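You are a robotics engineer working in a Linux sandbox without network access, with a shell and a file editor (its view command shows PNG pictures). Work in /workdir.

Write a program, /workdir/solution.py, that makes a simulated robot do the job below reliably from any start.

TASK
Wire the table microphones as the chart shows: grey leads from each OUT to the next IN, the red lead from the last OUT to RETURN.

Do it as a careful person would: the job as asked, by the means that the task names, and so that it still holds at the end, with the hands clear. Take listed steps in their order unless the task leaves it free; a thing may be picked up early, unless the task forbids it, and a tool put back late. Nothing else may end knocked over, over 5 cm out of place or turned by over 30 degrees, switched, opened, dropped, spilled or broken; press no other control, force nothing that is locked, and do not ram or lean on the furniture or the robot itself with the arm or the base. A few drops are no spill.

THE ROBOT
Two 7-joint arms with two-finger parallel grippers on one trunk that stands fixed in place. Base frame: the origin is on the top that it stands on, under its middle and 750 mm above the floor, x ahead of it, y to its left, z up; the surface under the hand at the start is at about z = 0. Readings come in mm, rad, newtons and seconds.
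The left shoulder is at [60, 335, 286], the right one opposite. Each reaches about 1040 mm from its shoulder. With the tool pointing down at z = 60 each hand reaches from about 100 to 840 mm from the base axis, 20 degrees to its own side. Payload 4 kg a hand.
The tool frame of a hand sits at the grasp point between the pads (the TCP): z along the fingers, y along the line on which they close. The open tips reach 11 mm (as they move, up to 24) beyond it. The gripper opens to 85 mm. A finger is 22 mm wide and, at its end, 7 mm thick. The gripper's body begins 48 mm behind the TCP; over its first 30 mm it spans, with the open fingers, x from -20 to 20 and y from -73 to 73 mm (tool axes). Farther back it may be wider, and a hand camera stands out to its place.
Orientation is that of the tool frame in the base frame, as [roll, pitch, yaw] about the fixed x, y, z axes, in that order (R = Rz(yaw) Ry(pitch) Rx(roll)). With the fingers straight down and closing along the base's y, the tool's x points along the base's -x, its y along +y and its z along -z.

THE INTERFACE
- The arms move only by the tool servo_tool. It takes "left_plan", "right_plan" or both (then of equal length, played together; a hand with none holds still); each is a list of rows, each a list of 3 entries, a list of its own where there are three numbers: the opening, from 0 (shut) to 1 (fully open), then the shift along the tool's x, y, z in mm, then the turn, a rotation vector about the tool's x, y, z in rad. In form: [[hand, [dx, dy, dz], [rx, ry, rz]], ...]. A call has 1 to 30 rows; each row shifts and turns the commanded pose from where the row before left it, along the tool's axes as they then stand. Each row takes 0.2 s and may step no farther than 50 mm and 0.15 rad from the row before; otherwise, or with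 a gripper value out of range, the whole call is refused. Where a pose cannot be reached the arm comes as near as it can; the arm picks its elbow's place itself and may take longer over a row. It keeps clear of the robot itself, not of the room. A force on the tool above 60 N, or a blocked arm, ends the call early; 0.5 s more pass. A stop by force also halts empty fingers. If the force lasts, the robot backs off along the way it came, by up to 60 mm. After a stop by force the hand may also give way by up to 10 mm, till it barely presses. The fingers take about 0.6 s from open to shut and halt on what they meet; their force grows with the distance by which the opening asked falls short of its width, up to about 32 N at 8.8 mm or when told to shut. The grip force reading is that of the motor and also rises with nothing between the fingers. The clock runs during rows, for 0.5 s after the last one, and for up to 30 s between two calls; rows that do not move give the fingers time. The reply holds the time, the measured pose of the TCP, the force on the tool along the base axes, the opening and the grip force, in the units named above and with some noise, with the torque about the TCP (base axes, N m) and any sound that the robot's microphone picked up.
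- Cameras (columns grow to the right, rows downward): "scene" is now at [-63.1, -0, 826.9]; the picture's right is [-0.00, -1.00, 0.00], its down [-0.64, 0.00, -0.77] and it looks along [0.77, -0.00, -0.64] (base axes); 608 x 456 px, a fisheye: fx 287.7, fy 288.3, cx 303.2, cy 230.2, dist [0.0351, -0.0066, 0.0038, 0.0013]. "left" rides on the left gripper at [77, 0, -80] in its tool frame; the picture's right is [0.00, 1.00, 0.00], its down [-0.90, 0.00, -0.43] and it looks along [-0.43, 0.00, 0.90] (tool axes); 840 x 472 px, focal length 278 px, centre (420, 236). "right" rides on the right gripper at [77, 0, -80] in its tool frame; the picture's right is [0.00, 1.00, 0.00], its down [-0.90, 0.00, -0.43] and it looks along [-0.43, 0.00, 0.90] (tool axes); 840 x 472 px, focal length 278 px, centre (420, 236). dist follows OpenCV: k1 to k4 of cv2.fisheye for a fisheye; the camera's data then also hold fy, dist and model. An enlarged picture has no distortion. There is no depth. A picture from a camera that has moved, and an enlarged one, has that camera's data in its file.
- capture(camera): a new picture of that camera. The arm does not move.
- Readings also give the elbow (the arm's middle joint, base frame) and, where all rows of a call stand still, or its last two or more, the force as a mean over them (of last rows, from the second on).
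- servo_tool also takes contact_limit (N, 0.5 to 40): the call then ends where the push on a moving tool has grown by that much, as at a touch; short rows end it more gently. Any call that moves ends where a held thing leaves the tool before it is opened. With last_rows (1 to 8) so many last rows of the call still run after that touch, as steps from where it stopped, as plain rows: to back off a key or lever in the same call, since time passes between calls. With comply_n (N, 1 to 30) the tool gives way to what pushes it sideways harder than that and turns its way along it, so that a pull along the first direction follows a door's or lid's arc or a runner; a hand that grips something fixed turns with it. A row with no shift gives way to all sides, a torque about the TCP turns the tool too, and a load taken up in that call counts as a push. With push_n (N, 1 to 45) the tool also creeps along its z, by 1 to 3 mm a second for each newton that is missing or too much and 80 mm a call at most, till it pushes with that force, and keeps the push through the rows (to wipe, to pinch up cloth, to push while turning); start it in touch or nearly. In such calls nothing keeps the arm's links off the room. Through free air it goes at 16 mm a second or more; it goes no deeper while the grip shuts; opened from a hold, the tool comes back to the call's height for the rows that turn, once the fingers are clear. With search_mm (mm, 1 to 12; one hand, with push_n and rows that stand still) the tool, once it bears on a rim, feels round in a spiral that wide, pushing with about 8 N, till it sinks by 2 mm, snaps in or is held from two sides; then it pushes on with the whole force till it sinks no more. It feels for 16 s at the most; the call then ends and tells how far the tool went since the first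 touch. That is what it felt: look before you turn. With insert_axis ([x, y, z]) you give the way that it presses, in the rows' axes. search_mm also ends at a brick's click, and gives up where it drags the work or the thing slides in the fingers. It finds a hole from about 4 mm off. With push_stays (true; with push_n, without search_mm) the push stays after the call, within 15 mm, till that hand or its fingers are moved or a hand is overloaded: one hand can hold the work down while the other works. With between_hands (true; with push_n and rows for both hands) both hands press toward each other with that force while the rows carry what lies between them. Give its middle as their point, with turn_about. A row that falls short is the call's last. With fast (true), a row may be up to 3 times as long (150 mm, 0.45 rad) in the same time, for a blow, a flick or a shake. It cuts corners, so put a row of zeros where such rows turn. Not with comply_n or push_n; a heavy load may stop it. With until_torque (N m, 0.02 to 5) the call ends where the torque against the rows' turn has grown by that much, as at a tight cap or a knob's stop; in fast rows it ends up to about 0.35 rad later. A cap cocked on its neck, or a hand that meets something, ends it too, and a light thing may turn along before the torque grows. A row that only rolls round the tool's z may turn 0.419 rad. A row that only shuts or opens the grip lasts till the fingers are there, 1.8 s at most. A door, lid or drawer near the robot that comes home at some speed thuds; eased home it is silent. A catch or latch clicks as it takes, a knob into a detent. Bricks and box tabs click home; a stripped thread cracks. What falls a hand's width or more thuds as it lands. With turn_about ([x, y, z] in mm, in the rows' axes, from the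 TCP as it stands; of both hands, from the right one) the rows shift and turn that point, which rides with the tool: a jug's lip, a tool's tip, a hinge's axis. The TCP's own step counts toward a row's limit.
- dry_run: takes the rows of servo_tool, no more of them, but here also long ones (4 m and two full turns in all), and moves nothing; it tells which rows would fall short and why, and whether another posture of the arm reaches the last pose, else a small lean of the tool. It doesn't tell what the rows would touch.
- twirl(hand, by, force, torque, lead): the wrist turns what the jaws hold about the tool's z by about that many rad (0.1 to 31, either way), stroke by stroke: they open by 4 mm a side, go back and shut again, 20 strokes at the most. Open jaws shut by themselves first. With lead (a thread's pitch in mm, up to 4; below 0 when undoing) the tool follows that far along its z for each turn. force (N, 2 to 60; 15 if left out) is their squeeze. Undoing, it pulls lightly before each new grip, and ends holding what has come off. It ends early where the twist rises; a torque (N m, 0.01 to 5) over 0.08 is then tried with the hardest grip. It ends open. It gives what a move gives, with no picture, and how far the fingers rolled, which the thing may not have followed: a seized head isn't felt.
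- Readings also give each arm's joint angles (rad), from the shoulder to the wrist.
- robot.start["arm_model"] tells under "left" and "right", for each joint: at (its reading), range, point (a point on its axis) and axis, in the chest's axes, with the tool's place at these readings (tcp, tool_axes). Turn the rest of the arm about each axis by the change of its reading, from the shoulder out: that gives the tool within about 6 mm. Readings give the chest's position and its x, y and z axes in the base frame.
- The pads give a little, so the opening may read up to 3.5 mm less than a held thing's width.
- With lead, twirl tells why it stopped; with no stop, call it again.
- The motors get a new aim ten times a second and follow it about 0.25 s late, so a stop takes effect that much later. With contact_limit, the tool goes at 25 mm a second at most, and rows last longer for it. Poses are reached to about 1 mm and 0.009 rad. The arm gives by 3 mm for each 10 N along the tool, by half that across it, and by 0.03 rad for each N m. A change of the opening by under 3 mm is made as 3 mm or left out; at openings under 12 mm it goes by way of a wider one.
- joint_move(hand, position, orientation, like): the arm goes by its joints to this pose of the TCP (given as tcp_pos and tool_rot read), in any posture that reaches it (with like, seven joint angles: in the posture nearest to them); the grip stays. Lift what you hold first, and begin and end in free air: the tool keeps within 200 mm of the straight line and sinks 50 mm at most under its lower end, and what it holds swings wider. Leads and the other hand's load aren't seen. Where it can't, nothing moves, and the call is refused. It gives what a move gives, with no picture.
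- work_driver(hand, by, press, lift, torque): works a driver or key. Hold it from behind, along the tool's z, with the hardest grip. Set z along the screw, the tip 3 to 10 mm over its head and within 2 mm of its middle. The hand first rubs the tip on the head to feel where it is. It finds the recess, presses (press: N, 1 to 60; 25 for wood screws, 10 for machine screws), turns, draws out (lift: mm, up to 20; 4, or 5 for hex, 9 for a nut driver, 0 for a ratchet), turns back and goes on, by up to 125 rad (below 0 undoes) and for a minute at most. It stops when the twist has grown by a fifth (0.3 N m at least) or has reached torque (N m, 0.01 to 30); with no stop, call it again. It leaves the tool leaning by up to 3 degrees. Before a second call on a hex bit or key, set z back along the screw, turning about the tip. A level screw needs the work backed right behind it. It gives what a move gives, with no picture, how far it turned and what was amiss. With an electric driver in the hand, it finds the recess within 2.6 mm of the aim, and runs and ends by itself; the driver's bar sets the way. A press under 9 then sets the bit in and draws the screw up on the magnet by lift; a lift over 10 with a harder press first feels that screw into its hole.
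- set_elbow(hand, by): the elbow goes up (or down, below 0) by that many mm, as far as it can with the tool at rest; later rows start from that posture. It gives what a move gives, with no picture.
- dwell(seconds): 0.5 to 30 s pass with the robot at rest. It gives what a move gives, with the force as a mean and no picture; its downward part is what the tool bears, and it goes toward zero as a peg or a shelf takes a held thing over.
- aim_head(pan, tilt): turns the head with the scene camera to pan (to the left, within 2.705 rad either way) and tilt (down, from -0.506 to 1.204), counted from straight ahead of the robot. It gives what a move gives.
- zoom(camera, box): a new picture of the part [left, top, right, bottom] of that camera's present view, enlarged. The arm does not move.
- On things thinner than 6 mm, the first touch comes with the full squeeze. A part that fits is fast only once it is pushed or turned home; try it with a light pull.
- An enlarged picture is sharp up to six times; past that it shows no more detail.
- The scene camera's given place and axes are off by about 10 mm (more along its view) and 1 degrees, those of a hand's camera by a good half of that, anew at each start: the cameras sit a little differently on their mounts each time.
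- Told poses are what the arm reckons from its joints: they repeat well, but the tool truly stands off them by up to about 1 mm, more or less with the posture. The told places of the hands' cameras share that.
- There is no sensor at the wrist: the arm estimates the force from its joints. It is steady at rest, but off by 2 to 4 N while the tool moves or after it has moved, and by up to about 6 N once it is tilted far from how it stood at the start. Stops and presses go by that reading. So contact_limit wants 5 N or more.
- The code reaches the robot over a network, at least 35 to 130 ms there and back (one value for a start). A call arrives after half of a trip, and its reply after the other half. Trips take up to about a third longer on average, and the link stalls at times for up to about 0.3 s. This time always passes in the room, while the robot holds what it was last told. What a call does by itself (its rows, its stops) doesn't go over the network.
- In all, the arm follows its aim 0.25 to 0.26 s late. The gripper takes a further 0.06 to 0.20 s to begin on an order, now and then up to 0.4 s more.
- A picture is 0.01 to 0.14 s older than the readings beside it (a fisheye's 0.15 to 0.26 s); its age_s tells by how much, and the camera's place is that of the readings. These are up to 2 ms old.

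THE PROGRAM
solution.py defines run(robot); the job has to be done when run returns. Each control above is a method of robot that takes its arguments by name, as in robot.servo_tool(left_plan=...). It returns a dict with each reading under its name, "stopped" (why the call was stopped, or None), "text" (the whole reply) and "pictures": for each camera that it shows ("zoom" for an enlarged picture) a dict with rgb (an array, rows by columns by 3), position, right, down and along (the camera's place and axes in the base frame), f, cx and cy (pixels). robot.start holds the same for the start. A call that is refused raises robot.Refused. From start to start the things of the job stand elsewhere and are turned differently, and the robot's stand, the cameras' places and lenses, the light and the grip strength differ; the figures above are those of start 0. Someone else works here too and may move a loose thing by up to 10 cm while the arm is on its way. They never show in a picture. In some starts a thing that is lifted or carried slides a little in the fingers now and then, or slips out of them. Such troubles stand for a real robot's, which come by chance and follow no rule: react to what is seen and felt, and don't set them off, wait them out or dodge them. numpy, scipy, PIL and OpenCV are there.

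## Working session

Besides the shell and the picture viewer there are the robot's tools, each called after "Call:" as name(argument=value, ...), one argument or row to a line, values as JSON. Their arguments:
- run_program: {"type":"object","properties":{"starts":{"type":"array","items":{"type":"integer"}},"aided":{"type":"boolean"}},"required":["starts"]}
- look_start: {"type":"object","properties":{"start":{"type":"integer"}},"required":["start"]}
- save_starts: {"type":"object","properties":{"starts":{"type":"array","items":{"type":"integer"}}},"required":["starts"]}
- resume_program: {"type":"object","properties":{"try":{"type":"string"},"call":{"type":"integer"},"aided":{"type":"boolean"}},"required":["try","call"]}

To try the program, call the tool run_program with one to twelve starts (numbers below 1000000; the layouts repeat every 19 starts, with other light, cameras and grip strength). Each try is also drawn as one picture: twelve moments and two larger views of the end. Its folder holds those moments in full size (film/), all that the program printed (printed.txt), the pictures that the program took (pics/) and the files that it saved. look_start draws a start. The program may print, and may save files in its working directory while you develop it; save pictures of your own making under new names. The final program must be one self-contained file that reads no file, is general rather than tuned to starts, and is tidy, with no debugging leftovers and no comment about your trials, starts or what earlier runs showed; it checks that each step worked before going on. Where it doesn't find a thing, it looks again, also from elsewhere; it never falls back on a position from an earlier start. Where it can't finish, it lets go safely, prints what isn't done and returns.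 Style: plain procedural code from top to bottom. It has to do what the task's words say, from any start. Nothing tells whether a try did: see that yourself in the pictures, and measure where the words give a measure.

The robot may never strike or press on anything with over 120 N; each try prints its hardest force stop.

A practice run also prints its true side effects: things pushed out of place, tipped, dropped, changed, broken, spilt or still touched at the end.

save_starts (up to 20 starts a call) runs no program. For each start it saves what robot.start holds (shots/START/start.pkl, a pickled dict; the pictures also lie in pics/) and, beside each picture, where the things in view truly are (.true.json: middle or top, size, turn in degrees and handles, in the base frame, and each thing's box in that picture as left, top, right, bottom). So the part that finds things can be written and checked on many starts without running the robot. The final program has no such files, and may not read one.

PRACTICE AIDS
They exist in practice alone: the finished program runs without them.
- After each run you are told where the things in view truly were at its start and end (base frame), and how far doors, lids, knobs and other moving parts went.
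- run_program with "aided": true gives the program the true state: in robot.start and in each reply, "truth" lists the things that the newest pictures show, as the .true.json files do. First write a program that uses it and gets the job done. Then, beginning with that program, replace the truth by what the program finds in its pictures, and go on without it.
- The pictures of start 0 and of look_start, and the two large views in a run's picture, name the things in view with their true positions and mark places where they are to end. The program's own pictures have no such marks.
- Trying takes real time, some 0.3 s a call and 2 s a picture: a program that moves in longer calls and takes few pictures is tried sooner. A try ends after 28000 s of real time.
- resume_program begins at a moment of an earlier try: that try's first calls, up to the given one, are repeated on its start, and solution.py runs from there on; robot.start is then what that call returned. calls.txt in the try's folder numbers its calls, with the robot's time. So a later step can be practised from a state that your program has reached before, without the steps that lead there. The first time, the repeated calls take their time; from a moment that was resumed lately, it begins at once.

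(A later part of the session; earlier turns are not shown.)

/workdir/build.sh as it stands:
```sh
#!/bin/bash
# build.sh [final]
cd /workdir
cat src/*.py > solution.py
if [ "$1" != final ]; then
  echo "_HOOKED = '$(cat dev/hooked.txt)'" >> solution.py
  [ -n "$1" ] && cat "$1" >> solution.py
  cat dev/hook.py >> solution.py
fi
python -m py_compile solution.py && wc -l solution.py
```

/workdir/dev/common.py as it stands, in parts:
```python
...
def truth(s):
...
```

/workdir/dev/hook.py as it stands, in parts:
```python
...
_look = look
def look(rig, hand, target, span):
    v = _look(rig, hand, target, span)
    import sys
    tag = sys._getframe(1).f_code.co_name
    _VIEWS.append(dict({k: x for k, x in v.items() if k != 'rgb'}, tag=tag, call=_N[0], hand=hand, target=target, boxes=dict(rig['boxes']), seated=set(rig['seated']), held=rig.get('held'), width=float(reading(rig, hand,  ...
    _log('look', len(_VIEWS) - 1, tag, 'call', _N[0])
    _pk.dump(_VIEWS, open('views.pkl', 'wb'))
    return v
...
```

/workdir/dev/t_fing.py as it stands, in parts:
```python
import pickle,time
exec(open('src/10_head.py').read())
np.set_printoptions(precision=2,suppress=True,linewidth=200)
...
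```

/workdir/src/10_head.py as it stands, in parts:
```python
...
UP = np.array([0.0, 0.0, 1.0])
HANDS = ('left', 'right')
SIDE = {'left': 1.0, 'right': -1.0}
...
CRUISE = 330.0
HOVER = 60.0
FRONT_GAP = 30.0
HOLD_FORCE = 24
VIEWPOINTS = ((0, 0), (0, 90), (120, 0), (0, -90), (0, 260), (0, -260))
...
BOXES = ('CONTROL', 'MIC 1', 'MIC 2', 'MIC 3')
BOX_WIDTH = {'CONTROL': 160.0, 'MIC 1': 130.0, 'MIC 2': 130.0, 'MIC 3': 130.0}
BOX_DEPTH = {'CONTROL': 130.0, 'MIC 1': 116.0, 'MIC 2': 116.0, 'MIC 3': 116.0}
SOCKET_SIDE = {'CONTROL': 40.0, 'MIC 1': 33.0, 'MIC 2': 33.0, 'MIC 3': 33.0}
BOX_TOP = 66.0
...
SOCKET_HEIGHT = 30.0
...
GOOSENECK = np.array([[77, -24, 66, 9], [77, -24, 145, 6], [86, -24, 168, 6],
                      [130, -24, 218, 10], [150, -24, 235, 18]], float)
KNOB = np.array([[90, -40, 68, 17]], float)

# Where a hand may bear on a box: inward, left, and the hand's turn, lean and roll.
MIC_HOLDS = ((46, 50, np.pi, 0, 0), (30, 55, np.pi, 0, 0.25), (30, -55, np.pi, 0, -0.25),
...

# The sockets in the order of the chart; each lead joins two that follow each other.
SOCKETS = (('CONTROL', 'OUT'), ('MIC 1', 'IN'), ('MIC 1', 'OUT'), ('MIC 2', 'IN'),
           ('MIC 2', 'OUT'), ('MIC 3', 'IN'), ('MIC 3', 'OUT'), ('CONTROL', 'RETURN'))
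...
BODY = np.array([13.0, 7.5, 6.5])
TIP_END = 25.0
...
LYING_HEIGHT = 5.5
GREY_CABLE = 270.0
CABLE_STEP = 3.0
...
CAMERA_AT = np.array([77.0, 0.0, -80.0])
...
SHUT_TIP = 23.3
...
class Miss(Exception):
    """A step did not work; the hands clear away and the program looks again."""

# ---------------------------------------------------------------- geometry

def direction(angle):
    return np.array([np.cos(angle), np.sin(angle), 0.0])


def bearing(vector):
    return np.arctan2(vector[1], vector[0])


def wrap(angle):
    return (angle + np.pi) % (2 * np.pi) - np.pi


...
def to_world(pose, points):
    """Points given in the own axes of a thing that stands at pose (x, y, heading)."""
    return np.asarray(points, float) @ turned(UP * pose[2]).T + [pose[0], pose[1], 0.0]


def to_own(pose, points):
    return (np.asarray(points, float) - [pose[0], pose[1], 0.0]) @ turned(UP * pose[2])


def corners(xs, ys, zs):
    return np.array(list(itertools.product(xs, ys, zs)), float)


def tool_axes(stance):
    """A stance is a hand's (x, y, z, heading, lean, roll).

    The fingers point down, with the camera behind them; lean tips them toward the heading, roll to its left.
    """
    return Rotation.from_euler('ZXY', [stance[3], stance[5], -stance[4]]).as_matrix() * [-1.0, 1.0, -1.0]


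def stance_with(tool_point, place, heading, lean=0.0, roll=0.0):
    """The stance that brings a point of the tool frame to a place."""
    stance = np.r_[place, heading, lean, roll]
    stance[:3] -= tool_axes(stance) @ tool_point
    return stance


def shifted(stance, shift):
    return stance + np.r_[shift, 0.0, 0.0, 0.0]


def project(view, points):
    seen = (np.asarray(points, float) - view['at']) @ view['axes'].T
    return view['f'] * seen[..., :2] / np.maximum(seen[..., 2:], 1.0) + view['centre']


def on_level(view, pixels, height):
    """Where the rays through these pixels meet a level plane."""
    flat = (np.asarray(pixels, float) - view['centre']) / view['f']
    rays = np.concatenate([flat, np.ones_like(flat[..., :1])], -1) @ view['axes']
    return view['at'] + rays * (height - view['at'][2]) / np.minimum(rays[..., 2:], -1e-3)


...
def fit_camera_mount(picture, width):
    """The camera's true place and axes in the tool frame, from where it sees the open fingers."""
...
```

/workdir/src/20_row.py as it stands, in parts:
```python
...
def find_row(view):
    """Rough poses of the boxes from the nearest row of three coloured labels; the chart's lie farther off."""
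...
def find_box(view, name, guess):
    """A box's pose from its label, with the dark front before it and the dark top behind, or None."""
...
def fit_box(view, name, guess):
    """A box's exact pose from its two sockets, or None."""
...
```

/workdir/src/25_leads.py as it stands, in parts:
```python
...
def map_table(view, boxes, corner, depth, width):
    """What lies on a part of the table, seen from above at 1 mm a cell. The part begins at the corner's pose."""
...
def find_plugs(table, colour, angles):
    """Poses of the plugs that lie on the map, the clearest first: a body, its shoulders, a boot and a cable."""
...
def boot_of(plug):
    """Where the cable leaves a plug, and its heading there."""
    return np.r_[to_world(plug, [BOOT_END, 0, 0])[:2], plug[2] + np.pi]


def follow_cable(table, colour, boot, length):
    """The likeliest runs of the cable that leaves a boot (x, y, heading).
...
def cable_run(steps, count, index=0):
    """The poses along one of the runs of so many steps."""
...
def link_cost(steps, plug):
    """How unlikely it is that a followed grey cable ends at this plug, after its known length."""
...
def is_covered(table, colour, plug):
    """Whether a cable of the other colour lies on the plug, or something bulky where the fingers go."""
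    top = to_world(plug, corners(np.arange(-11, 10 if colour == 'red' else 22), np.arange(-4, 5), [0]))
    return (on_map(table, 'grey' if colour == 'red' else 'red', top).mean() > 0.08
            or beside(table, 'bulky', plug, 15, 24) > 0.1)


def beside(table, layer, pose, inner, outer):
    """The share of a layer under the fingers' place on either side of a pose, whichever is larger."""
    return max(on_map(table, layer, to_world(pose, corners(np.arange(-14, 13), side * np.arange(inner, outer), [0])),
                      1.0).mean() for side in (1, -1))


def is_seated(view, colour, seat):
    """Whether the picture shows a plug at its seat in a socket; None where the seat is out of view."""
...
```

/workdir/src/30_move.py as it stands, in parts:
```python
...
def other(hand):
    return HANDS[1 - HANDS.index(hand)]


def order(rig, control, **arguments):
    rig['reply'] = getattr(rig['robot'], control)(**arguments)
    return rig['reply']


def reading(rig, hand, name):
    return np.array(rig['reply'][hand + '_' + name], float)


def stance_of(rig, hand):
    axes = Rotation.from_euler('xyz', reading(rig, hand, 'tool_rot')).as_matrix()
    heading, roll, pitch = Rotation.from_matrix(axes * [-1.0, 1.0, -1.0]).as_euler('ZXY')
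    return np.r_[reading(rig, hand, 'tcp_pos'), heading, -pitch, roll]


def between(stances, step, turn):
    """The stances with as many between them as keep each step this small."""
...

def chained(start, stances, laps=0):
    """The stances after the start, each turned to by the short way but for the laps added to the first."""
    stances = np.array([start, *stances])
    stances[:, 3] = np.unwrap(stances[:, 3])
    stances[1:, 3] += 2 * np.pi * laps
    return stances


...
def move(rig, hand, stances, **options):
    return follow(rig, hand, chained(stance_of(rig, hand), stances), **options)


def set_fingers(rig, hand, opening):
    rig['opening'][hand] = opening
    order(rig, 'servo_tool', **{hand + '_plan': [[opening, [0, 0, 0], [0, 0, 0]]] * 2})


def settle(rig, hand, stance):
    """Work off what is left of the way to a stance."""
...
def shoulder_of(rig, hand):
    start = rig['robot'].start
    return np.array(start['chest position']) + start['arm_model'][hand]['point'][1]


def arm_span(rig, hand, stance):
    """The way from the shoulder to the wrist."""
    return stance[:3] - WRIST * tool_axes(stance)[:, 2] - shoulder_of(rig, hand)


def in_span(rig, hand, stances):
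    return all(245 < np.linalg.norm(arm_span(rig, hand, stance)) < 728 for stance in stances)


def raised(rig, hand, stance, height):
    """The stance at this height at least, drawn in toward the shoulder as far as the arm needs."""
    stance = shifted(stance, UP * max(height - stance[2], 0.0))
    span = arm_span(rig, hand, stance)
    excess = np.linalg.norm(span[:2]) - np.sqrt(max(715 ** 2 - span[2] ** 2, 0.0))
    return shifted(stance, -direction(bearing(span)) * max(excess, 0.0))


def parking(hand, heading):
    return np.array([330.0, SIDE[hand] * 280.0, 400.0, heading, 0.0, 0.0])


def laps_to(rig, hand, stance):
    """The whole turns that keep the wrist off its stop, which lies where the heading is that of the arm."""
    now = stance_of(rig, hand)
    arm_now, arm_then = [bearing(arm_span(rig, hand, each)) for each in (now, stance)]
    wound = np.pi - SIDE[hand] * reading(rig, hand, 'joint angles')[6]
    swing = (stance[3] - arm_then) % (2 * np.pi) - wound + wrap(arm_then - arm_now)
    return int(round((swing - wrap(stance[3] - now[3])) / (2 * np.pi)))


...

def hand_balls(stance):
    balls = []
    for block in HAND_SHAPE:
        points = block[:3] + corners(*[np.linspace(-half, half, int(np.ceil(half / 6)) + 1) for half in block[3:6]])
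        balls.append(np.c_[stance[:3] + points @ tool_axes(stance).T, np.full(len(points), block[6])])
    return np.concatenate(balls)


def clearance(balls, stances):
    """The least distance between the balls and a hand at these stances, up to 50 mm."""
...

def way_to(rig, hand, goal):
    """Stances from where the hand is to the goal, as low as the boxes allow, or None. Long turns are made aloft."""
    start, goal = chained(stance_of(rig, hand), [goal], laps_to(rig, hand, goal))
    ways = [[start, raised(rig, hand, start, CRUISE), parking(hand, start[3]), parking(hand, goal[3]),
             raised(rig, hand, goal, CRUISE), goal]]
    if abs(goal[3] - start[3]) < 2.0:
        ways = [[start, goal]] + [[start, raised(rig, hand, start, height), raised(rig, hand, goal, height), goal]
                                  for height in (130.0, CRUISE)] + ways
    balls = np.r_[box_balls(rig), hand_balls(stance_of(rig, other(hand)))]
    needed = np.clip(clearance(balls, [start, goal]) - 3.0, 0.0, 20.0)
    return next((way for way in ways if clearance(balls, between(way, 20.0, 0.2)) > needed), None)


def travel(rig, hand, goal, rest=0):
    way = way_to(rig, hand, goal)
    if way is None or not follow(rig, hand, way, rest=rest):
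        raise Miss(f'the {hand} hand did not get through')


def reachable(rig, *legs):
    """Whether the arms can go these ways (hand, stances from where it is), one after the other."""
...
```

```bash
cd /workdir && python - <<'E'
p='src/10_head.py'; s=open(p).read()
a=s.index('# Where a hand may bear'); b=s.index('# The sockets in the order')
s=s[:a]+s[b:]
s=s.replace('''def to_own(pose''','''def beyond(pose, ahead, left=0.0):
    return np.r_[to_world(pose, [ahead, left, 0.0])[:2], pose[2]]


def to_own(pose''')
open(p,'w').write(s)

p='src/30_move.py'; s=open(p).read()
s=s.replace('''def chained(start, stances, laps=0):
    """The stances after the start, each turned to by the short way but for the laps added to the first."""
    stances = np.array([start, *stances])
    stances[:, 3] = np.unwrap(stances[:, 3])
    stances[1:, 3] += 2 * np.pi * laps
    return stances
''','''def chained(start, stances):
    """The start and the stances after it, each turned to by the short way."""
    stances = np.array([start, *stances])
    stances[:, 3] = np.unwrap(stances[:, 3])
    return stances
''')
a=s.index('def laps_to('); b=s.index('def hand_balls(')
s=s[:a]+'''def windings(rig, hand, stances):
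    """How far the wrist may be wound for these stances, the better choice first.

    The winding is the heading counted from the arm's own; the wrist has its stops at 0 and at a full turn.
    """
    turns = np.unwrap([stance[3] - bearing(arm_span(rig, hand, stance)) for stance in stances])
    middle, spread = (turns.max() + turns.min()) / 2 % (2 * np.pi), np.ptp(turns) / 2
    return [each for each in (middle, middle - 2 * np.pi * np.sign(middle - np.pi))
            if abs(each - np.pi) + spread < np.pi + 0.6]


def box_balls(rig, solid=True):
    """Balls (x, y, z, radius) that fill what stands on the boxes and, if solid, the boxes and their plugs."""
    balls = []
    for name, pose in rig['boxes'].items():
        side, depth = BOX_WIDTH[name] / 2, BOX_DEPTH[name]
        block = corners(np.linspace(0, depth, 11), np.linspace(-side, side, 13), np.linspace(10, BOX_TOP, 4))
        plugs = corners(np.arange(-40, 0, 6), [socket_side(each) for each in rig['seated'] if each[0] == name],
                        [SOCKET_HEIGHT]).reshape(-1, 3)
        rising = KNOB if name == 'CONTROL' else np.linspace(GOOSENECK[:-1], GOOSENECK[1:], 9).reshape(-1, 4)
        for points, radius in ((rising[:, :3], rising[:, 3]), (block, 0.0), (plugs, 5.0))[:3 if solid else 1]:
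            balls.append(np.c_[to_world(pose, points), np.full(len(points), radius)])
    return np.concatenate(balls)


'''+s[b:]
s=s.replace('''def way_to(rig, hand, goal):
    """Stances from where the hand is to the goal, as low as the boxes allow, or None. Long turns are made aloft."""
    start, goal = chained(stance_of(rig, hand), [goal], laps_to(rig, hand, goal))
''','''def way_to(rig, hand, goal, winding):
    """Stances from where the hand is to the goal, as low as the boxes allow, or None. Long turns are made aloft."""
    start, goal = stance_of(rig, hand), goal.copy()
    swing = wrap(bearing(arm_span(rig, hand, goal)) - bearing(arm_span(rig, hand, start)))
    wound = np.pi - SIDE[hand] * reading(rig, hand, 'joint angles')[6]
    aim = start[3] + swing + winding - wound
    goal[3] = aim + wrap(goal[3] - aim)
''')
s=s.replace('''def travel(rig, hand, goal, rest=0):
    way = way_to(rig, hand, goal)
''','''def travel(rig, hand, goal, winding=np.pi, rest=0):
    way = way_to(rig, hand, goal, winding)
''')
s=s.replace('''def look(rig''','''def route(rig, hand, work, *before):
    """A winding and a way on which the hand gets through its work, after the legs before it; or None."""
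    for winding in windings(rig, hand, work) if in_span(rig, hand, work) else ():
        way = way_to(rig, hand, work[0], winding)
        if way is not None:
            way = [*way[:-1], *chained(way[-1], work[1:])]
            if reachable(rig, *before, (hand, way)):
                return winding, way
    return None


def look(rig''')
open(p,'w').write(s)

p='src/10_head.py'; s=open(p).read()
s=s.replace('''# ---------------------------------------------------------------- geometry
''','''# ---------------------------------------------------------------- the chart

def colour_of(socket):
    return 'red' if SOCKETS.index(socket) >= 6 else 'grey'


def partner_of(socket):
    return SOCKETS[SOCKETS.index(socket) ^ 1]


def socket_side(socket):
    return SOCKET_SIDE[socket[0]] * (-1 if socket[1] == 'OUT' else 1)


# ---------------------------------------------------------------- geometry
''')
open(p,'w').write(s)
E
cat > src/40_job.py <<'E'


# ---------------------------------------------------------------- looking round

def seat_of(rig, socket, gap=0.0):
    """The pose of a plug that is home in this socket, or that many mm short of it."""
    return beyond(rig['boxes'][socket[0]], -BODY[0] - gap, socket_side(socket))


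def row_of(rig):
    """The pose of the whole row of boxes: the middle of their fronts, heading into them."""
    places = np.array([rig['boxes'][name][:2] for name in BOXES])
    return np.r_[places.mean(0), bearing(places[2:].sum(0) - places[:2].sum(0)) + np.pi / 2]


def hands_for(rig, place):
    """The hands whose shoulders are on the leads' side of the row, the nearer one first."""
    nearest = sorted(HANDS, key=lambda hand: np.linalg.norm(shoulder_of(rig, hand)[:2] - place[:2]))
    return [hand for hand in nearest if to_own(row_of(rig), shoulder_of(rig, hand))[0] < 0] or nearest


def park(rig, hand):
    now = stance_of(rig, hand)
    if np.linalg.norm(now[:3] - parking(hand, 0)[:3]) > 20:
        winding = np.clip(np.pi - SIDE[hand] * reading(rig, hand, 'joint angles')[6], 0.5, 2 * np.pi - 0.5)
        travel(rig, hand, parking(hand, bearing(arm_span(rig, hand, parking(hand, 0))) + winding))


def locate_row(rig):
    """Lift both hands out of the head's sight and find the boxes roughly."""
    for hand in HANDS:
        move(rig, hand, [raised(rig, hand, stance_of(rig, hand), CRUISE), parking(hand, 0.0)])
    size = np.array(rig['robot'].start['pictures']['scene']['rgb'].shape[1::-1] * 2)
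    for pan, tilt in ((0.0, 1.0), (-0.4, 0.9), (0.4, 0.9), (0.0, 0.7), (0.0, 1.2)):
        order(rig, 'aim_head', pan=pan, tilt=tilt)
        picture = rig['robot'].zoom(camera='scene', box=(size * [0.17, 0.13, 0.83, 0.79]).tolist())['pictures']['zoom']
        boxes = find_row({'at': np.array(picture['position']), 'f': picture['f'], 'rgb': picture['rgb'],
                          'axes': np.array([picture['right'], picture['down'], picture['along']]),
                          'centre': np.array([picture['cx'], picture['cy']]) - 0.5})
        if boxes:
            return boxes
    raise Miss('the microphones were not found')


def calibrate(rig, hand):
    """Learn how a hand's camera sits on its mount, over the table before the row."""
    if hand in rig['mount']:
        return
    park(rig, other(hand))
    rig['opening'][hand] = 1.0
    row = row_of(rig)
    for before, aside in ((200, 0), (230, 70), (200, -70)):
        travel(rig, hand, np.r_[to_world(row, [-before, aside, 90]), row[2], 0, 0], rest=3)
        picture = rig['robot'].zoom(camera=hand, box=[220, 230, 620, 455])['pictures']['zoom']
        mount = fit_camera_mount(picture, float(reading(rig, hand, 'grip_width')))
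        if mount:
            rig['mount'][hand] = mount
            return
    raise Miss(f'the {hand} camera did not make out its fingers')


def review_box(rig, view, name):
    """Bring a box's pose up to date, and see whether the plugs that snapped into it are still there."""
    pose, plugged = rig['boxes'][name], [each for each in rig['snapped'] if each[0] == name]
    found = find_box(view, name, pose)
    if found is not None and (not plugged or np.linalg.norm(found[:2] - pose[:2]) > 12):
        found = fit_box(view, name, found)
        rig['boxes'][name] = pose if found is None else found
    for socket in plugged if found is not None else ():
        seated = is_seated(view, colour_of(socket), seat_of(rig, socket))
        if seated is not None:
            rig['seated'] = rig['seated'] | {socket} if seated else rig['seated'] - {socket}


def survey(rig, socket, viewpoint):
    """Look from above at the table before a socket; gives a map of it and the view."""
    row = row_of(rig)
    ends = [socket] if colour_of(socket) == 'red' else [socket, partner_of(socket)]
    aside = np.clip(np.mean([to_own(row, seat_of(rig, end) * [1, 1, 0])[1] for end in ends]), -190, 190)
    back, shift = VIEWPOINTS[viewpoint % len(VIEWPOINTS)]
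    middle = np.array([-115.0 - back, np.clip(aside + shift, -230, 230), 0.0])
    hand = hands_for(rig, to_world(row, middle))[0]
    calibrate(rig, hand)
    park(rig, other(hand))
    rig['opening'][hand] = 1.0
    camera = to_world(row, middle + [min(back, 60) - 135, 0, 400])
    travel(rig, hand, stance_with(CAMERA_AT, camera, row[2], 0.15 - min(back, 60) / 400), rest=2)
    view = look(rig, hand, to_world(row, middle), 760)
    for name in BOXES:
        if abs(to_own(row, rig['boxes'][name] * [1, 1, 0])[1] - middle[1]) < 280 and not back:
            review_box(rig, view, name)
    return map_table(view, rig['boxes'], beyond(row, middle[0] - 200, middle[1] - 350), 420, 700), view


def choose_plug(rig, socket, table, view):
    """The loose plug that belongs in this socket, and the run of its cable.

    The plug is None where the run is known but not, for certain, the plug at its end.
    """
    colour, partner = colour_of(socket), partner_of(socket)
    row, seat = row_of(rig), seat_of(rig, socket)
    taken = [on_level(view, project(view, to_world(seat_of(rig, each), [-5, 0, SOCKET_HEIGHT])), LYING_HEIGHT)
             for each in rig['seated']]
    plugs = [plug for plug in find_plugs(table, colour, np.arange(-np.pi, np.pi, np.pi / 18))
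             if all(np.linalg.norm(plug[:2] - place[:2]) > 16 for place in taken)]
    certain = True
    if colour == 'red':
        plugs.sort(key=lambda plug: np.linalg.norm(plug[:2] - seat[:2]))
    elif partner not in rig['seated']:
        plugs.sort(key=lambda plug: np.sign(socket_side(socket)) * to_own(row, plug * [1, 1, 0])[1])
    else:
        boot = boot_of(seat_of(rig, partner))
        boot[:2] = on_level(view, project(view, np.r_[boot[:2], SOCKET_HEIGHT]), LYING_HEIGHT)[:2]
        steps = follow_cable(table, colour, boot, GREY_CABLE + 30)
        plugs.sort(key=lambda plug: link_cost(steps, plug))
        costs = [link_cost(steps, plug) for plug in plugs] + [np.inf, np.inf]
        count = int(GREY_CABLE / CABLE_STEP) - 8
        if costs[0] > steps[count - 1][1][0] + 25 or costs[0] > 60:
            if steps[count - 1][1][0] > 35:
                raise Miss('the lead could not be followed')
            return None, cable_run(steps, count)[::-1] + [0, 0, np.pi]
        certain = costs[1] - costs[0] > 10
    if not plugs:
        raise Miss(f'no loose {colour} plug is in sight')
    steps = follow_cable(table, colour, boot_of(plugs[0]), 260 if colour == 'red' else 100)
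    return plugs[0] if certain else None, cable_run(steps, len(steps))


# ---------------------------------------------------------------- planning

def grasp_stance(plug, lean, height):
    """The stance whose finger tips hold a plug at this pose, their lowest corner at this height."""
    tips = to_world(plug, [4 * lean - 7, 0, height + 11 * abs(np.sin(lean))])
    return stance_with([0, 0, SHUT_TIP - 0.3], tips, plug[2], lean)


def socket_stance(rig, socket, gap, lean, height):
    return grasp_stance(seat_of(rig, socket, gap), lean, height + SOCKET_HEIGHT - BODY[2])


def viewing_stance(rig, socket, lean):
    """Where the camera sees both sockets of the box between the open fingers."""
    return grasp_stance(beyond(rig['boxes'][socket[0]], -50), lean, 55.0)


def carrying(rig, socket, plug, lean, height):
    """The way of a held plug from the table to a little before its socket."""
    down, front = grasp_stance(plug, lean, height), socket_stance(rig, socket, FRONT_GAP, lean, height)
    return [down, shifted(down, UP * 48), shifted(front, UP * 24), front]


def insertion_works(rig, socket, plug, height):
    """Each hand and lean with room for the whole work on a plug, and the stances of that work."""
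    balls = box_balls(rig)
    for hand, lean in itertools.product(hands_for(rig, seat_of(rig, socket)), (0.25, 0.1, 0.4, 0.0, 0.55, 0.7)):
        carry = carrying(rig, socket, plug, lean, height)
        work = chained(viewing_stance(rig, socket, lean),
                       [shifted(carry[0], UP * HOVER), *carry, socket_stance(rig, socket, -4.0, lean, height)])
        if in_span(rig, hand, work) and clearance(balls, between(work[1:-1], 10.0, 0.1)) > 5:
            yield hand, lean, work


def holding_stances(rig, hand, socket, work):
    """Stances in which a hand's shut fingers bear on the socket's box, clear of the other's work; the best first."""
    name, box = socket[0], rig['boxes'][socket[0]]
    balls = np.concatenate([box_balls(rig, solid=False), hand_balls(work[0]), hand_balls(work[-1])])
    tilts = ((0.0, 0.0), (0.2, 0.0), (0.35, 0.0), (0.0, 0.25), (0.0, -0.25))
    ranked = []
    for turn in np.arange(0, 2 * np.pi, np.pi / 4):
        scored = []
        for depth, side, (lean, roll) in itertools.product(range(20, 96, 15), (-55, -35, 0, 25, 40, 55), tilts):
            tips = to_world(box, [depth, side, BOX_TOP + 11 * np.sin(lean) + 7 * abs(np.sin(roll))])
            stance = stance_with([0, 0, SHUT_TIP], tips, box[2] + turn, lean, roll)
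            foot = to_own(box, tips + BOX_TOP * tool_axes(stance)[:, 2])
            if 15 < foot[0] < 100 and abs(foot[1]) < 56 and in_span(rig, hand, [stance]):
                room = clearance(balls, [stance, shifted(stance, UP * 25)])
                strain = max(abs(windings(rig, hand, [stance])[0] - np.pi) - 2.8, 0.0)
                if room > 6:
                    scored.append((abs(side - socket_side(socket)) / 20 + 10 * (lean + abs(roll)) + 30 * strain
                                   - min(room, 18), stance))
        ranked += sorted(scored, key=lambda each: each[0])[:1]
    return [stance for _, stance in sorted(ranked, key=lambda each: each[0])]


def plan_insertion(rig, socket, plug, height):
    """How one hand gets this plug home while the other holds the box, or None."""
    for hand, lean, work in insertion_works(rig, socket, plug, height):
        alone = route(rig, hand, work)
        for hold in holding_stances(rig, other(hand), socket, work) if alone else ():
            holder = route(rig, other(hand), [shifted(hold, UP * 25), hold])
            if holder and reachable(rig, (other(hand), holder[1]), (hand, alone[1])):
                return {'hand': hand, 'lean': lean, 'height': height, 'winding': alone[0],
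                        'hold': hold, 'hold winding': holder[0]}
    return None


def resting_place(rig, socket, table):
    """A bare place before the socket from which, give or take a little, a plug can be taken and pushed in."""
    inner = -np.sign(socket_side(socket))
    places = [beyond(seat_of(rig, socket), -gap, inner * aside) for gap in (55, 40, 85, 120) for aside in (22, 0, -25)]
    places.sort(key=lambda place: beside(table, 'taken', place, 0, 22) > 0.05)
    for place in places:
        for hand, _, work in itertools.islice(insertion_works(rig, socket, beyond(place, -15), 1.8), 2):
            if route(rig, hand, work):
                return place
    return None


def plan_shift(rig, start, goal, height, lift, turns):
    """How a hand takes a plug or a cable at one pose and lays it down at another, or None."""
    balls = box_balls(rig)
    for lean, turn, hand in itertools.product((0.1, -0.15, 0.4, -0.4, 0.65), turns, hands_for(rig, start)):
        first, last = [grasp_stance(pose + [0, 0, turn], lean, height) for pose in (start, goal)]
        work = chained(shifted(first, UP * HOVER), [first, shifted(first, UP * lift), shifted(last, UP * lift),
                                                    last, shifted(last, UP * HOVER)])
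        if in_span(rig, hand, work) and clearance(balls, between(work, 10.0, 0.1)) > 5:
            found = route(rig, hand, work)
            if found:
                return {'hand': hand, 'lean': lean, 'height': height, 'winding': found[0], 'work': work}
    return None


def plan_pull(rig, socket, table, run):
    """How a hand takes the cable as near its plug as it can and draws it back along itself, or None."""
    anchor = boot_of(seat_of(rig, partner_of(socket)))[:2]
    for index, length in itertools.product(range(7, len(run) - 4, 6), (100, 60)):
        spot = np.r_[run[index, :2], bearing(run[index - 3] - run[index + 3])]
        goal = beyond(spot, -length)
        if beside(table, 'taken', beyond(spot, -6), 5, 15) > 0.05 or beside(table, 'bulky', spot, 15, 30) > 0.03:
            continue
        if (colour_of(socket) == 'grey' and partner_of(socket) in rig['seated']
                and np.linalg.norm(goal[:2] - anchor) > GREY_CABLE - index * CABLE_STEP - 40):
            continue
        plan = plan_shift(rig, spot, goal, 0.3, 5.0, (0.0, np.pi))
        if plan:
            return plan
    return None


# ---------------------------------------------------------------- handling

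def hold_down(rig, hand, stance, winding):
    rig['opening'][hand] = 0.0
    travel(rig, hand, shifted(stance, UP * 25), winding)
    move(rig, hand, [shifted(stance, UP * 6), shifted(stance, -UP * 8)], step=3.5, contact_limit=6)
    if abs(stance_of(rig, hand)[2] - stance[2]) > 4:
        raise Miss('the holding hand did not meet the top of the box')
    order(rig, 'servo_tool', **{hand + '_plan': [[0.0, [0, 0, 0], [0, 0, 0]]] * 5}, push_n=HOLD_FORCE, push_stays=True)


def measure_box(rig, socket, plan):
    name, hand = socket[0], plan['hand']
    rig['opening'][hand] = 1.0
    travel(rig, hand, viewing_stance(rig, socket, plan['lean']), plan['winding'], rest=3)
    view = look(rig, hand, to_world(rig['boxes'][name], [0, 0, SOCKET_HEIGHT]), 170)
    pose = fit_box(view, name, rig['boxes'][name])
    if pose is None:
        raise Miss(f'the sockets of {name} are not where they were')
    rig['boxes'][name] = pose


def shut_on(rig, hand, stance):
    """Go down to a stance at the table and shut the fingers; gives the width of what they hold."""
    if not (move(rig, hand, [shifted(stance, UP * 18)], step=25.0)
            and move(rig, hand, [stance], step=5.0, rest=1, contact_limit=8)):
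        raise Miss('the fingers met something on the way down')
    settle(rig, hand, stance)
    set_fingers(rig, hand, 0.0)
    return reading(rig, hand, 'grip_width')


def pick_plug(rig, colour, plug, plan):
    """Look at the plug from close by and shut the fingers on it; gives its pose and the height of the tips."""
    hand, lean, height = plan['hand'], plan['lean'], plan['height']
    rig['opening'][hand] = 0.3
    travel(rig, hand, shifted(grasp_stance(plug, lean, height), UP * HOVER), plan['winding'], rest=3)
    view = look(rig, hand, to_world(plug, [-15, 0, LYING_HEIGHT]), 260)
    table = map_table(view, rig['boxes'], beyond(plug, -90, -60), 150, 120)
    near = [each for each in find_plugs(table, colour, np.arange(-0.4, 0.41, 0.04))
            if np.linalg.norm(each[:2] - plug[:2]) < 15]
    if not near:
        raise Miss('the plug is not where it was')
    down = grasp_stance(near[0], lean, height)
    rig['snagged'] = True
    if not 14.0 < shut_on(rig, hand, down) < 16.5:
        raise Miss('the fingers did not shut on the flanks of the plug')
    rig['snagged'] = False
    return near[0], height + stance_of(rig, hand)[2] - down[2]


def carry(rig, hand, stances):
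    if not move(rig, hand, stances, step=15.0, rest=2) or reading(rig, hand, 'grip_width') < 14:
        raise Miss('the plug slipped out of the fingers')


def push_home(rig, hand, socket, lean, height):
    """Push the held plug into the socket; tells whether it snapped in."""
    near, past = [socket_stance(rig, socket, gap, lean, height) for gap in (TIP_END - BODY[0] + 5, -16.0)]
    move(rig, hand, [near], step=4.0, rest=1)
    settle(rig, hand, near)
    for limit in (20, 27):
        here = stance_of(rig, hand)
        left = (past - here)[:3] @ direction(near[3])
        move(rig, hand, [shifted(here, left * direction(near[3]))], step=1.5, contact_limit=limit)
        if 'snap' in str(rig['reply'].get('heard')):
            return True
    return False


def plug_in(rig, socket, plug, plan):
    hand, lean = plan['hand'], plan['lean']
    calibrate(rig, hand)
    hold_down(rig, other(hand), plan['hold'], plan['hold winding'])
    measure_box(rig, socket, plan)
    plug, height = pick_plug(rig, colour_of(socket), plug, plan)
    rig['lay down'] = hand, [socket_stance(rig, socket, FRONT_GAP + 5, lean, height), grasp_stance(plug, lean, height)]
    carry(rig, hand, carrying(rig, socket, plug, lean, height)[1:])
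    look(rig, hand, to_world(seat_of(rig, socket, FRONT_GAP), [5, 0, SOCKET_HEIGHT]), 100)
    if not push_home(rig, hand, socket, lean, height):
        raise Miss('the plug did not snap in')
    rig['lay down'] = None
    rig['snapped'].add(socket)
    rig['seated'].add(socket)


def shift_plug(rig, socket, plug, plan):
    hand = plan['hand']
    calibrate(rig, hand)
    park(rig, other(hand))
    pick_plug(rig, colour_of(socket), plug, plan)
    carry(rig, hand, [shifted(stance_of(rig, hand), UP * 48), plan['work'][3], shifted(plan['work'][4], UP * 12)])
    move(rig, hand, [plan['work'][4]], step=5.0, contact_limit=6)


def pull_cable(rig, plan):
    hand, work = plan['hand'], plan['work']
    park(rig, other(hand))
    rig['opening'][hand] = 0.2
    travel(rig, hand, work[0], plan['winding'])
    if not 1.0 < shut_on(rig, hand, work[1]) < 11.0:
        raise Miss('the fingers did not get the cable')
    move(rig, hand, work[2:4], step=10.0)


def make_room(rig, socket):
    """Ease a box back and aside where one of its sockets lies too close to the robot's post for a hand."""
    name, box = socket[0], rig['boxes'][socket[0]]
    hand = hands_for(rig, box)[0]
    inward, aside = 20.0, -15.0 * np.sign(socket_side(socket))
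    if rig['eased'][name] >= 2:
        raise Miss('no hand has room at the socket')
    for side in (-0.7 * aside, 0.0):
        work = [stance_with([-11, 0, SHUT_TIP], to_world(box, place), box[2], 0.2)
                for place in ([-10, side, 70], [-10, side, 15], [0, side, 15], [inward, side + aside, 15],
                              [inward - 15, side + aside, 15])]
        found = route(rig, hand, work)
        if found:
            rig['opening'][hand] = 0.0
            travel(rig, hand, work[0], found[0])
            rig['eased'][name] += 1
            if move(rig, hand, work[1:2], step=8.0, contact_limit=8):
                move(rig, hand, work[2:], step=3.0, contact_limit=25)
            plan = {'hand': hand, 'lean': 0.2, 'winding': found[0]}
            move(rig, hand, [shifted(stance_of(rig, hand), UP * 55)], step=15.0)
            rig['boxes'][name] = beyond(box, 0.95 * inward, 0.7 * aside) - [0, 0, 0.004 * aside]
            measure_box(rig, socket, plan)
            return
    raise Miss('no hand has room at the box')


def clear_away(rig):
    """Lay down a plug that is still held, and lift both hands off the work."""
    if rig['lay down']:
        hand, (out, down) = rig['lay down']
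        rig['lay down'] = None
        if reading(rig, hand, 'grip_width') > 10:
            move(rig, hand, [out], step=6.0)
            move(rig, hand, [shifted(out, UP * 24), shifted(down, UP * 48), shifted(down, UP * 12)], step=15.0)
            move(rig, hand, [down], step=5.0, contact_limit=6)
    for hand in HANDS:
        now = stance_of(rig, hand)
        if now[2] < 70:
            set_fingers(rig, hand, 0.32)
            move(rig, hand, [shifted(now, UP * 55 - 10 * direction(now[3]))], step=15.0)
    for hand in HANDS:
        now = stance_of(rig, hand)
        if clearance(box_balls(rig), [now]) < 6:
            move(rig, hand, [shifted(now, UP * 25)], step=12.0)
            park(rig, hand)


# ---------------------------------------------------------------- the job

def next_socket(rig):
    return next((socket for socket in SOCKETS if socket not in rig['seated']), None)


def serve(rig, socket, viewpoint):
    """One go at a socket: plug in the lead that belongs there, or take a step toward that."""
    table, view = survey(rig, socket, viewpoint)
    if socket != next_socket(rig):
        return
    plug, run = choose_plug(rig, socket, table, view)
    snagged, rig['snagged'] = rig['snagged'], False
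    if plug is not None and not snagged and not is_covered(table, colour_of(socket), plug):
        height = 4.6 if beside(table, 'taken', beyond(plug, -5), 12, 21) > 0.04 else 1.8
        plan = plan_insertion(rig, socket, plug, height)
        if plan:
            return plug_in(rig, socket, plug, plan)
        place = resting_place(rig, socket, table)
        if place is None:
            return make_room(rig, socket)
        plan = plan_shift(rig, plug, place, height, 48.0, (0.0,))
        if plan:
            return shift_plug(rig, socket, plug, plan)
    plan = plan_pull(rig, socket, table, run)
    if not plan:
        raise Miss('the lead lies where no hand can take it')
    return pull_cable(rig, plan)


def run(robot):
    rig = {'robot': robot, 'reply': robot.start, 'opening': dict.fromkeys(HANDS, 1.0), 'mount': {},
           'snapped': set(), 'seated': set(), 'lay down': None, 'snagged': False, 'eased': dict.fromkeys(BOXES, 0)}
    rig['boxes'] = locate_row(rig)
    goes = dict.fromkeys(SOCKETS, 0)
    misses = 0
    while next_socket(rig) and goes[next_socket(rig)] < 7:
        socket = next_socket(rig)
        goes[socket] += 1
        try:
            serve(rig, socket, misses // 2)
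            misses = 0
        except Miss as miss:
            print(*socket, '-', miss)
            misses += 1
        clear_away(rig)
    for hand in HANDS:
        park(rig, hand)
    print('not done:', [each for each in SOCKETS if each not in rig['seated']])
E
echo "serve choose_plug plan_insertion resting_place plan_shift plan_pull hold_down measure_box pick_plug push_home shift_plug pull_cable make_room clear_away is_covered find_plugs fit_box is_seated" > dev/hooked.txt
sed -i "s/held=rig.get('held')/held=rig.get('lay down')/" dev/hook.py
cat > dev/k4.py <<'E'
import sys,time; sys.path.insert(0,'/workdir/dev')
from common import *
class R: start={'chest position':[0,0,285.6],'arm_model':{h:{'point':[0,[60,335*SIDE[h],0]]} for h in HANDS}}
for s in (0,4,13,16,2,15):
    b,p=truth(s)
    if 'MIC 3' not in b: b['MIC 3']=np.array([122,-66,-1.64])
    if 'CONTROL' not in b: b['CONTROL']=b['MIC 1']+[180,-20,0.1]
    rig={'robot':R,'boxes':b,'seated':set()}
    for so in SOCKETS:
        t=time.time(); out=[]
        for hand,lean,work in list(insertion_works(rig,so,seat_of(rig,so,50),1.8))[:2]:
            H=holding_stances(rig,other(hand),so,work)
            box=b[so[0]]
            out.append((hand[0],lean,len(H),[(*np.round(to_own(box,h[:3]+tool_axes(h)[:,2]*SHUT_TIP)[:2]).astype(int).tolist(),round(float(wrap(h[3]-box[2])),1),*h[4:].tolist()) for h in H[:1]]))
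        print(s,*so,out,round(time.time()-t,1))
E
python dev/k4.py
```

```text
0 CONTROL OUT [('l', 0.25, 8, [(95, 25, 0.0, 0.0, 0.0)]), ('l', 0.1, 8, [(80, 25, -3.1, 0.0, 0.0)])] 1.7
0 MIC 1 IN [('l', 0.25, 8, [(95, 55, -0.8, 0.0, 0.0)]), ('l', 0.1, 6, [(80, 55, -2.4, 0.2, 0.0)])] 2.1
0 MIC 1 OUT [('l', 0.25, 8, [(65, 55, -0.8, 0.0, 0.0)]), ('l', 0.1, 6, [(80, 55, -0.8, 0.0, 0.0)])] 2.1
0 MIC 2 IN [('l', 0.25, 6, [(95, 55, -0.8, 0.0, 0.0)]), ('l', 0.1, 3, [(35, -55, -3.1, 0.0, -0.25)])] 2.0
0 MIC 2 OUT [('l', 0.25, 7, [(65, 55, -0.8, 0.0, 0.0)]), ('l', 0.1, 5, [(80, 55, -0.8, 0.0, 0.0)])] 2.0
0 MIC 3 IN [('l', 0.25, 6, [(95, 55, -0.8, 0.0, 0.0)]), ('l', 0.1, 3, [(35, -55, -3.1, 0.0, -0.25)])] 1.6
0 MIC 3 OUT [('l', 0.1, 4, [(95, 55, -0.8, 0.0, 0.0)]), ('l', 0.0, 3, [(95, 55, -0.8, 0.0, 0.0)])] 1.6
0 CONTROL RETURN [('l', 0.25, 8, [(95, 40, 0.8, 0.0, 0.0)]), ('l', 0.4, 8, [(80, 40, 0.8, 0.0, 0.0)])] 1.7
4 CONTROL OUT [('l', 0.25, 8, [(95, 25, 0.0, 0.0, 0.0)]), ('l', 0.1, 8, [(80, 25, -3.1, 0.0, 0.0)])] 1.7
4 MIC 1 IN [('l', 0.25, 8, [(95, 55, -0.8, 0.0, 0.0)]), ('l', 0.1, 6, [(80, 55, -2.4, 0.2, 0.0)])] 2.0
4 MIC 1 OUT [('l', 0.25, 8, [(65, 55, -0.8, 0.0, 0.0)]), ('l', 0.1, 6, [(80, 55, -0.8, 0.0, 0.0)])] 2.4
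4 MIC 2 IN [('l', 0.25, 7, [(95, 55, -0.8, 0.0, 0.0)]), ('l', 0.1, 5, [(35, -55, -3.1, 0.0, -0.25)])] 2.3
4 MIC 2 OUT [('l', 0.25, 8, [(65, 55, -0.8, 0.0, 0.0)]), ('l', 0.1, 6, [(80, 55, -0.8, 0.0, 0.0)])] 2.2
4 MIC 3 IN [('l', 0.25, 7, [(95, 55, 0.8, 0.0, 0.0)]), ('l', 0.1, 3, [(35, -55, -3.1, 0.0, -0.25)])] 1.7
4 MIC 3 OUT [('l', 0.1, 4, [(50, 55, -1.6, 0.2, 0.0)]), ('l', 0.0, 3, [(50, 55, -1.6, 0.2, 0.0)])] 1.7
4 CONTROL RETURN [('l', 0.25, 8, [(95, 40, 0.8, 0.0, 0.0)]), ('l', 0.4, 8, [(80, 40, 0.8, 0.0, 0.0)])] 1.7
13 CONTROL OUT [('l', 0.25, 8, [(95, 25, 0.0, 0.0, 0.0)]), ('l', 0.1, 8, [(80, 25, -3.1, 0.0, 0.0)])] 1.4
13 MIC 1 IN [('l', 0.25, 8, [(95, 55, -0.8, 0.0, 0.0)]), ('l', 0.1, 6, [(80, 55, -2.4, 0.2, 0.0)])] 2.0
13 MIC 1 OUT [('l', 0.25, 8, [(65, 55, -0.8, 0.0, 0.0)]), ('l', 0.1, 6, [(80, 55, -0.8, 0.0, 0.0)])] 2.0
13 MIC 2 IN [('l', 0.25, 6, [(95, 55, 0.8, 0.0, 0.0)]), ('l', 0.1, 3, [(35, -55, -3.1, 0.0, -0.25)])] 2.1
13 MIC 2 OUT [('l', 0.25, 7, [(65, 55, -0.8, 0.0, 0.0)]), ('l', 0.1, 3, [(65, 55, -0.8, 0.0, 0.0)])] 2.1
13 MIC 3 IN [('l', 0.25, 7, [(95, 55, -0.8, 0.0, 0.0)]), ('l', 0.1, 5, [(35, -55, 1.6, 0.35, 0.0)])] 1.6
13 MIC 3 OUT [('l', 0.25, 8, [(65, 55, -0.8, 0.0, 0.0)]), ('l', 0.1, 6, [(80, 55, -0.8, 0.0, 0.0)])] 1.6
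13 CONTROL RETURN [('l', 0.55, 8, [(95, 40, 0.0, 0.0, 0.0)]), ('l', 0.7, 8, [(65, 40, 0.0, 0.0, 0.0)])] 1.3
16 CONTROL OUT [('l', 0.25, 8, [(95, 25, 0.0, 0.0, 0.0)]), ('l', 0.1, 8, [(80, 25, -3.1, 0.0, 0.0)])] 1.7
16 MIC 1 IN [('l', 0.25, 8, [(95, 55, -0.8, 0.0, 0.0)]), ('l', 0.1, 6, [(80, 55, -2.4, 0.2, 0.0)])] 2.1
16 MIC 1 OUT [('l', 0.25, 8, [(65, 55, -0.8, 0.0, 0.0)]), ('l', 0.1, 7, [(80, 55, -0.8, 0.0, 0.0)])] 2.1
16 MIC 2 IN [('l', 0.25, 6, [(95, 55, -0.8, 0.0, 0.0)]), ('l', 0.1, 3, [(35, -55, -3.1, 0.0, -0.25)])] 2.1
16 MIC 2 OUT [('l', 0.25, 6, [(65, 55, -0.8, 0.0, 0.0)]), ('l', 0.1, 3, [(80, 55, -0.8, 0.0, 0.0)])] 2.0
16 MIC 3 IN [('l', 0.25, 7, [(20, -55, -3.1, 0.0, -0.25)]), ('l', 0.1, 2, [(35, -55, -3.1, 0.0, -0.25)])] 1.3
16 MIC 3 OUT [('l', 0.25, 8, [(65, 55, -0.8, 0.0, 0.0)]), ('l', 0.1, 7, [(80, 55, -0.8, 0.2, 0.0)])] 1.3
16 CONTROL RETURN [('l', 0.25, 8, [(95, 40, 0.8, 0.0, 0.0)]), ('l', 0.1, 7, [(95, 55, -2.4, 0.0, 0.0)])] 1.6
2 CONTROL OUT [('l', 0.25, 8, [(95, 25, 1.6, 0.2, 0.0)]), ('l', 0.1, 4, [(95, 40, 1.6, 0.2, 0.0)])] 1.3
2 MIC 1 IN [('l', 0.25, 8, [(95, 55, -0.8, 0.0, 0.0)]), ('l', 0.1, 6, [(80, 55, -2.4, 0.2, 0.0)])] 2.1
2 MIC 1 OUT [('r', 0.25, 8, [(95, 55, -0.8, 0.0, 0.0)]), ('r', 0.1, 7, [(95, 55, -0.8, 0.0, 0.0)])] 2.0
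2 MIC 2 IN [('r', 0.25, 5, [(95, 55, 0.8, 0.0, 0.0)]), ('r', 0.1, 3, [(35, -55, 1.6, 0.2, 0.0)])] 1.9
2 MIC 2 OUT [('r', 0.25, 7, [(95, 55, 0.8, 0.0, 0.0)]), ('r', 0.1, 5, [(35, 55, -1.6, 0.2, 0.0)])] 1.9
2 MIC 3 IN [('r', 0.1, 0, []), ('r', 0.0, 0, [])] 0.7
2 MIC 3 OUT [('r', 0.1, 6, [(50, 40, -3.1, 0.0, 0.25)]), ('r', 0.0, 6, [(50, 55, -1.6, 0.2, 0.0)])] 0.7
2 CONTROL RETURN [('l', 0.1, 6, [(50, 0, 2.4, 0.35, 0.0)]), ('l', 0.0, 6, [(65, 0, 2.4, 0.35, 0.0)])] 1.2
15 CONTROL OUT [('l', 0.1, 8, [(80, 25, 1.6, 0.0, 0.0)]), ('l', 0.0, 5, [(95, 25, 1.6, 0.0, 0.0)])] 1.5
15 MIC 1 IN [('l', 0.25, 8, [(95, 55, -0.8, 0.0, 0.0)]), ('l', 0.1, 6, [(80, 55, -2.4, 0.2, 0.0)])] 2.1
15 MIC 1 OUT [('l', 0.25, 8, [(65, 55, -0.8, 0.0, 0.0)]), ('l', 0.1, 6, [(80, 55, -0.8, 0.0, 0.0)])] 2.1
15 MIC 2 IN [('r', 0.25, 7, [(95, 55, 0.8, 0.0, 0.0)]), ('r', 0.1, 5, [(35, -55, -3.1, 0.0, -0.25)])] 2.0
15 MIC 2 OUT [('r', 0.25, 8, [(50, 40, -3.1, 0.0, 0.25)]), ('r', 0.1, 6, [(50, 55, -2.4, 0.0, 0.0)])] 2.0
15 MIC 3 IN [('r', 0.1, 1, [(80, 40, -0.8, 0.0, -0.25)]), ('r', 0.0, 0, [])] 0.8
15 MIC 3 OUT [('r', 0.1, 3, [(65, 55, -0.8, 0.0, 0.0)]), ('r', 0.0, 2, [(50, 55, -1.6, 0.2, 0.0)])] 0.8
15 CONTROL RETURN [('l', 0.1, 6, [(95, 25, 2.4, 0.0, 0.0)]), ('l', 0.0, 6, [(95, 40, 2.4, 0.2, 0.0)])] 1.4
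```

```bash
cd /workdir && python - <<'E'
p='src/40_job.py'; s=open(p).read()
s=s.replace('''    return [stance for _, stance in sorted(ranked, key=lambda each: each[0])]
''','''    return [stance for _, stance in sorted(ranked, key=lambda each: each[0])
            if clearance(hand_balls(stance), between(work, 15.0, 0.1)) > 5]
''')
open(p,'w').write(s)
E
./build.sh
```

```text
1223 solution.py
```

Call:
run_program(
  starts=[0,15],
)

```text
start 0: the program crashed; ended at 251 s after 137 calls; force stops 0; side effects: none; picture: runs/019_start0/film.png
truly, at the start (base frame, mm): short grey lead middle [541.0, 98.0, 3.0]; grey plug middle [591.0, 24.0, 7.0], turned -176.0 degrees; grey plug middle [501.0, 18.0, 7.0], turned -176.0 degrees; short grey lead middle [387.0, 139.0, 3.0]; grey plug middle [466.0, 96.0, 7.0], turned -149.0 degrees; grey plug middle [389.0, 49.0, 7.0], turned -149.0 degrees; short grey lead middle [200.0, 137.0, 3.0]; grey plug middle [243.0, 61.0, 7.0], turned -178.0 degrees; grey plug middle [153.0, 58.0, 7.0], turned -178.0 degrees; long red lead middle [459.0, 207.0, 2.0]; red plug middle [754.0, 43.0, 7.0], turned 172.0 degrees; red plug middle [130.0, 131.0, 7.0], turned 172.0 degrees; green table microphone middle [296.0, -133.0, 126.0], turned 179.0 degrees; yellow table microphone middle [467.0, -134.0, 126.0], turned 172.0 degrees; wiring chart middle [376.0, -333.0, 133.0], turned 179.0 degrees; blue table microphone middle [138.0, -127.0, 126.0], turned 173.0 degrees
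truly, at the end (base frame, mm): short grey lead middle [570.0, 13.0, 20.0]; grey plug middle [618.0, -81.0, 30.0], turned -170.0 degrees; grey plug middle [512.0, -46.0, 30.0], turned 173.0 degrees; short grey lead middle [393.0, 37.0, 20.0]; grey plug middle [446.0, -38.0, 30.0], turned 173.0 degrees; grey plug middle [331.0, -40.0, 30.0], turned 179.0 degrees; short grey lead middle [200.0, 137.0, 3.0]; grey plug middle [243.0, 61.0, 7.0], turned -178.0 degrees; grey plug middle [153.0, 58.0, 7.0], turned -178.0 degrees; long red lead middle [457.0, 235.0, 2.0]; red plug middle [745.0, 141.0, 7.0], turned 167.0 degrees; red plug middle [130.0, 131.0, 7.0], turned 172.0 degrees; green table microphone middle [296.0, -133.0, 126.0], turned 179.0 degrees; yellow table microphone middle [468.0, -135.0, 126.0], turned 173.0 degrees; blue table microphone middle [138.0, -127.0, 126.0], turned 173.0 degrees; wiring chart middle [376.0, -333.0, 133.0], turned 179.0 degrees
CONTROL OUT - the fingers did not get the cable
Traceback (most recent call last):
  File "solution.py", line 1222, in run
    _run(_Spy(robot))
    ~~~~^^^^^^^^^^^^^
  File "solution.py", line 1137, in run
    clear_away(rig)
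    ~~~~~~~~~~^^^^^
  File "solution.py", line 1164, in inner
    r = fn(*a, **k)
  File "solution.py", line 1089, in clear_away
    park(rig, hand)
    ~~~~^^^^^^^^^^^
  File "solution.py", line 725, in park
    travel(rig, hand, parking(hand, bearing(arm_span(rig, hand, parking(hand, 0))) + winding))
    ~~~~~~^^^^^^^^^^^^^^^^^^^^^^^^^^^^^^^^^^^^^^^^^^^^^^^^^^^^^^^^^^^^^^^^^^^^^^^^^^^^^^^^^^^^
  File "solution.py", line 660, in travel
    raise Miss(f'the {hand} hand did not get through')
<run_path>.Miss: the right hand did not get through

start 15: the program ran to its end; ended at 438 s after 254 calls; force stops 0; side effects: none; picture: runs/019_start15/film.png
truly, at the start (base frame, mm): short grey lead middle [272.0, 95.0, 3.0]; grey plug middle [346.0, 127.0, 7.0], turned -86.0 degrees; grey plug middle [353.0, 37.0, 7.0], turned -88.0 degrees; short grey lead middle [188.0, 3.0, 3.0]; grey plug middle [274.0, 31.0, 7.0], turned -102.0 degrees; grey plug middle [252.0, -60.0, 7.0], turned -104.0 degrees; short grey lead middle [232.0, -207.0, 5.0]; grey plug middle [305.0, -178.0, 7.0], turned -103.0 degrees; grey plug middle [311.0, -255.0, 7.0], turned -94.0 degrees; long red lead middle [234.0, -93.0, 3.0]; red plug middle [346.0, 224.0, 7.0], turned -88.0 degrees; red plug middle [360.0, -406.0, 7.0], turned -91.0 degrees; green table microphone middle [478.0, -146.0, 126.0], turned -96.0 degrees; blue table microphone middle [485.0, -311.0, 126.0], turned -85.0 degrees; yellow table microphone middle [493.0, 32.0, 126.0], turned -91.0 degrees; control unit middle [471.0, 204.0, 39.0], turned -99.0 degrees
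truly, at the end (base frame, mm): short grey lead middle [320.0, 142.0, 20.0]; grey plug middle [389.0, 177.0, 30.0], turned -99.0 degrees; grey plug middle [400.0, 67.0, 30.0], turned -92.0 degrees; short grey lead middle [318.0, -44.0, 15.0]; grey plug middle [398.0, 2.0, 30.0], turned -92.0 degrees; grey plug middle [388.0, -103.0, 30.0], turned -96.0 degrees; short grey lead middle [288.0, -207.0, 11.0]; grey plug middle [381.0, -169.0, 30.0], turned -96.0 degrees; grey plug middle [344.0, -283.0, 7.0], turned -106.0 degrees; long red lead middle [260.0, -102.0, 3.0]; red plug middle [346.0, 224.0, 7.0], turned -85.0 degrees; red plug middle [360.0, -406.0, 7.0], turned -90.0 degrees; blue table microphone middle [485.0, -311.0, 126.0], turned -85.0 degrees; grooved post middle [430.0, 515.0, 114.0], turned 90.0 degrees; control unit middle [471.0, 204.0, 39.0], turned -99.0 degrees; black knob middle [410.0, 375.0, 13.0], turned 90.0 degrees
not done: [('MIC 3', 'IN'), ('MIC 3', 'OUT'), ('CONTROL', 'RETURN')]
real 429 cpu 48
```

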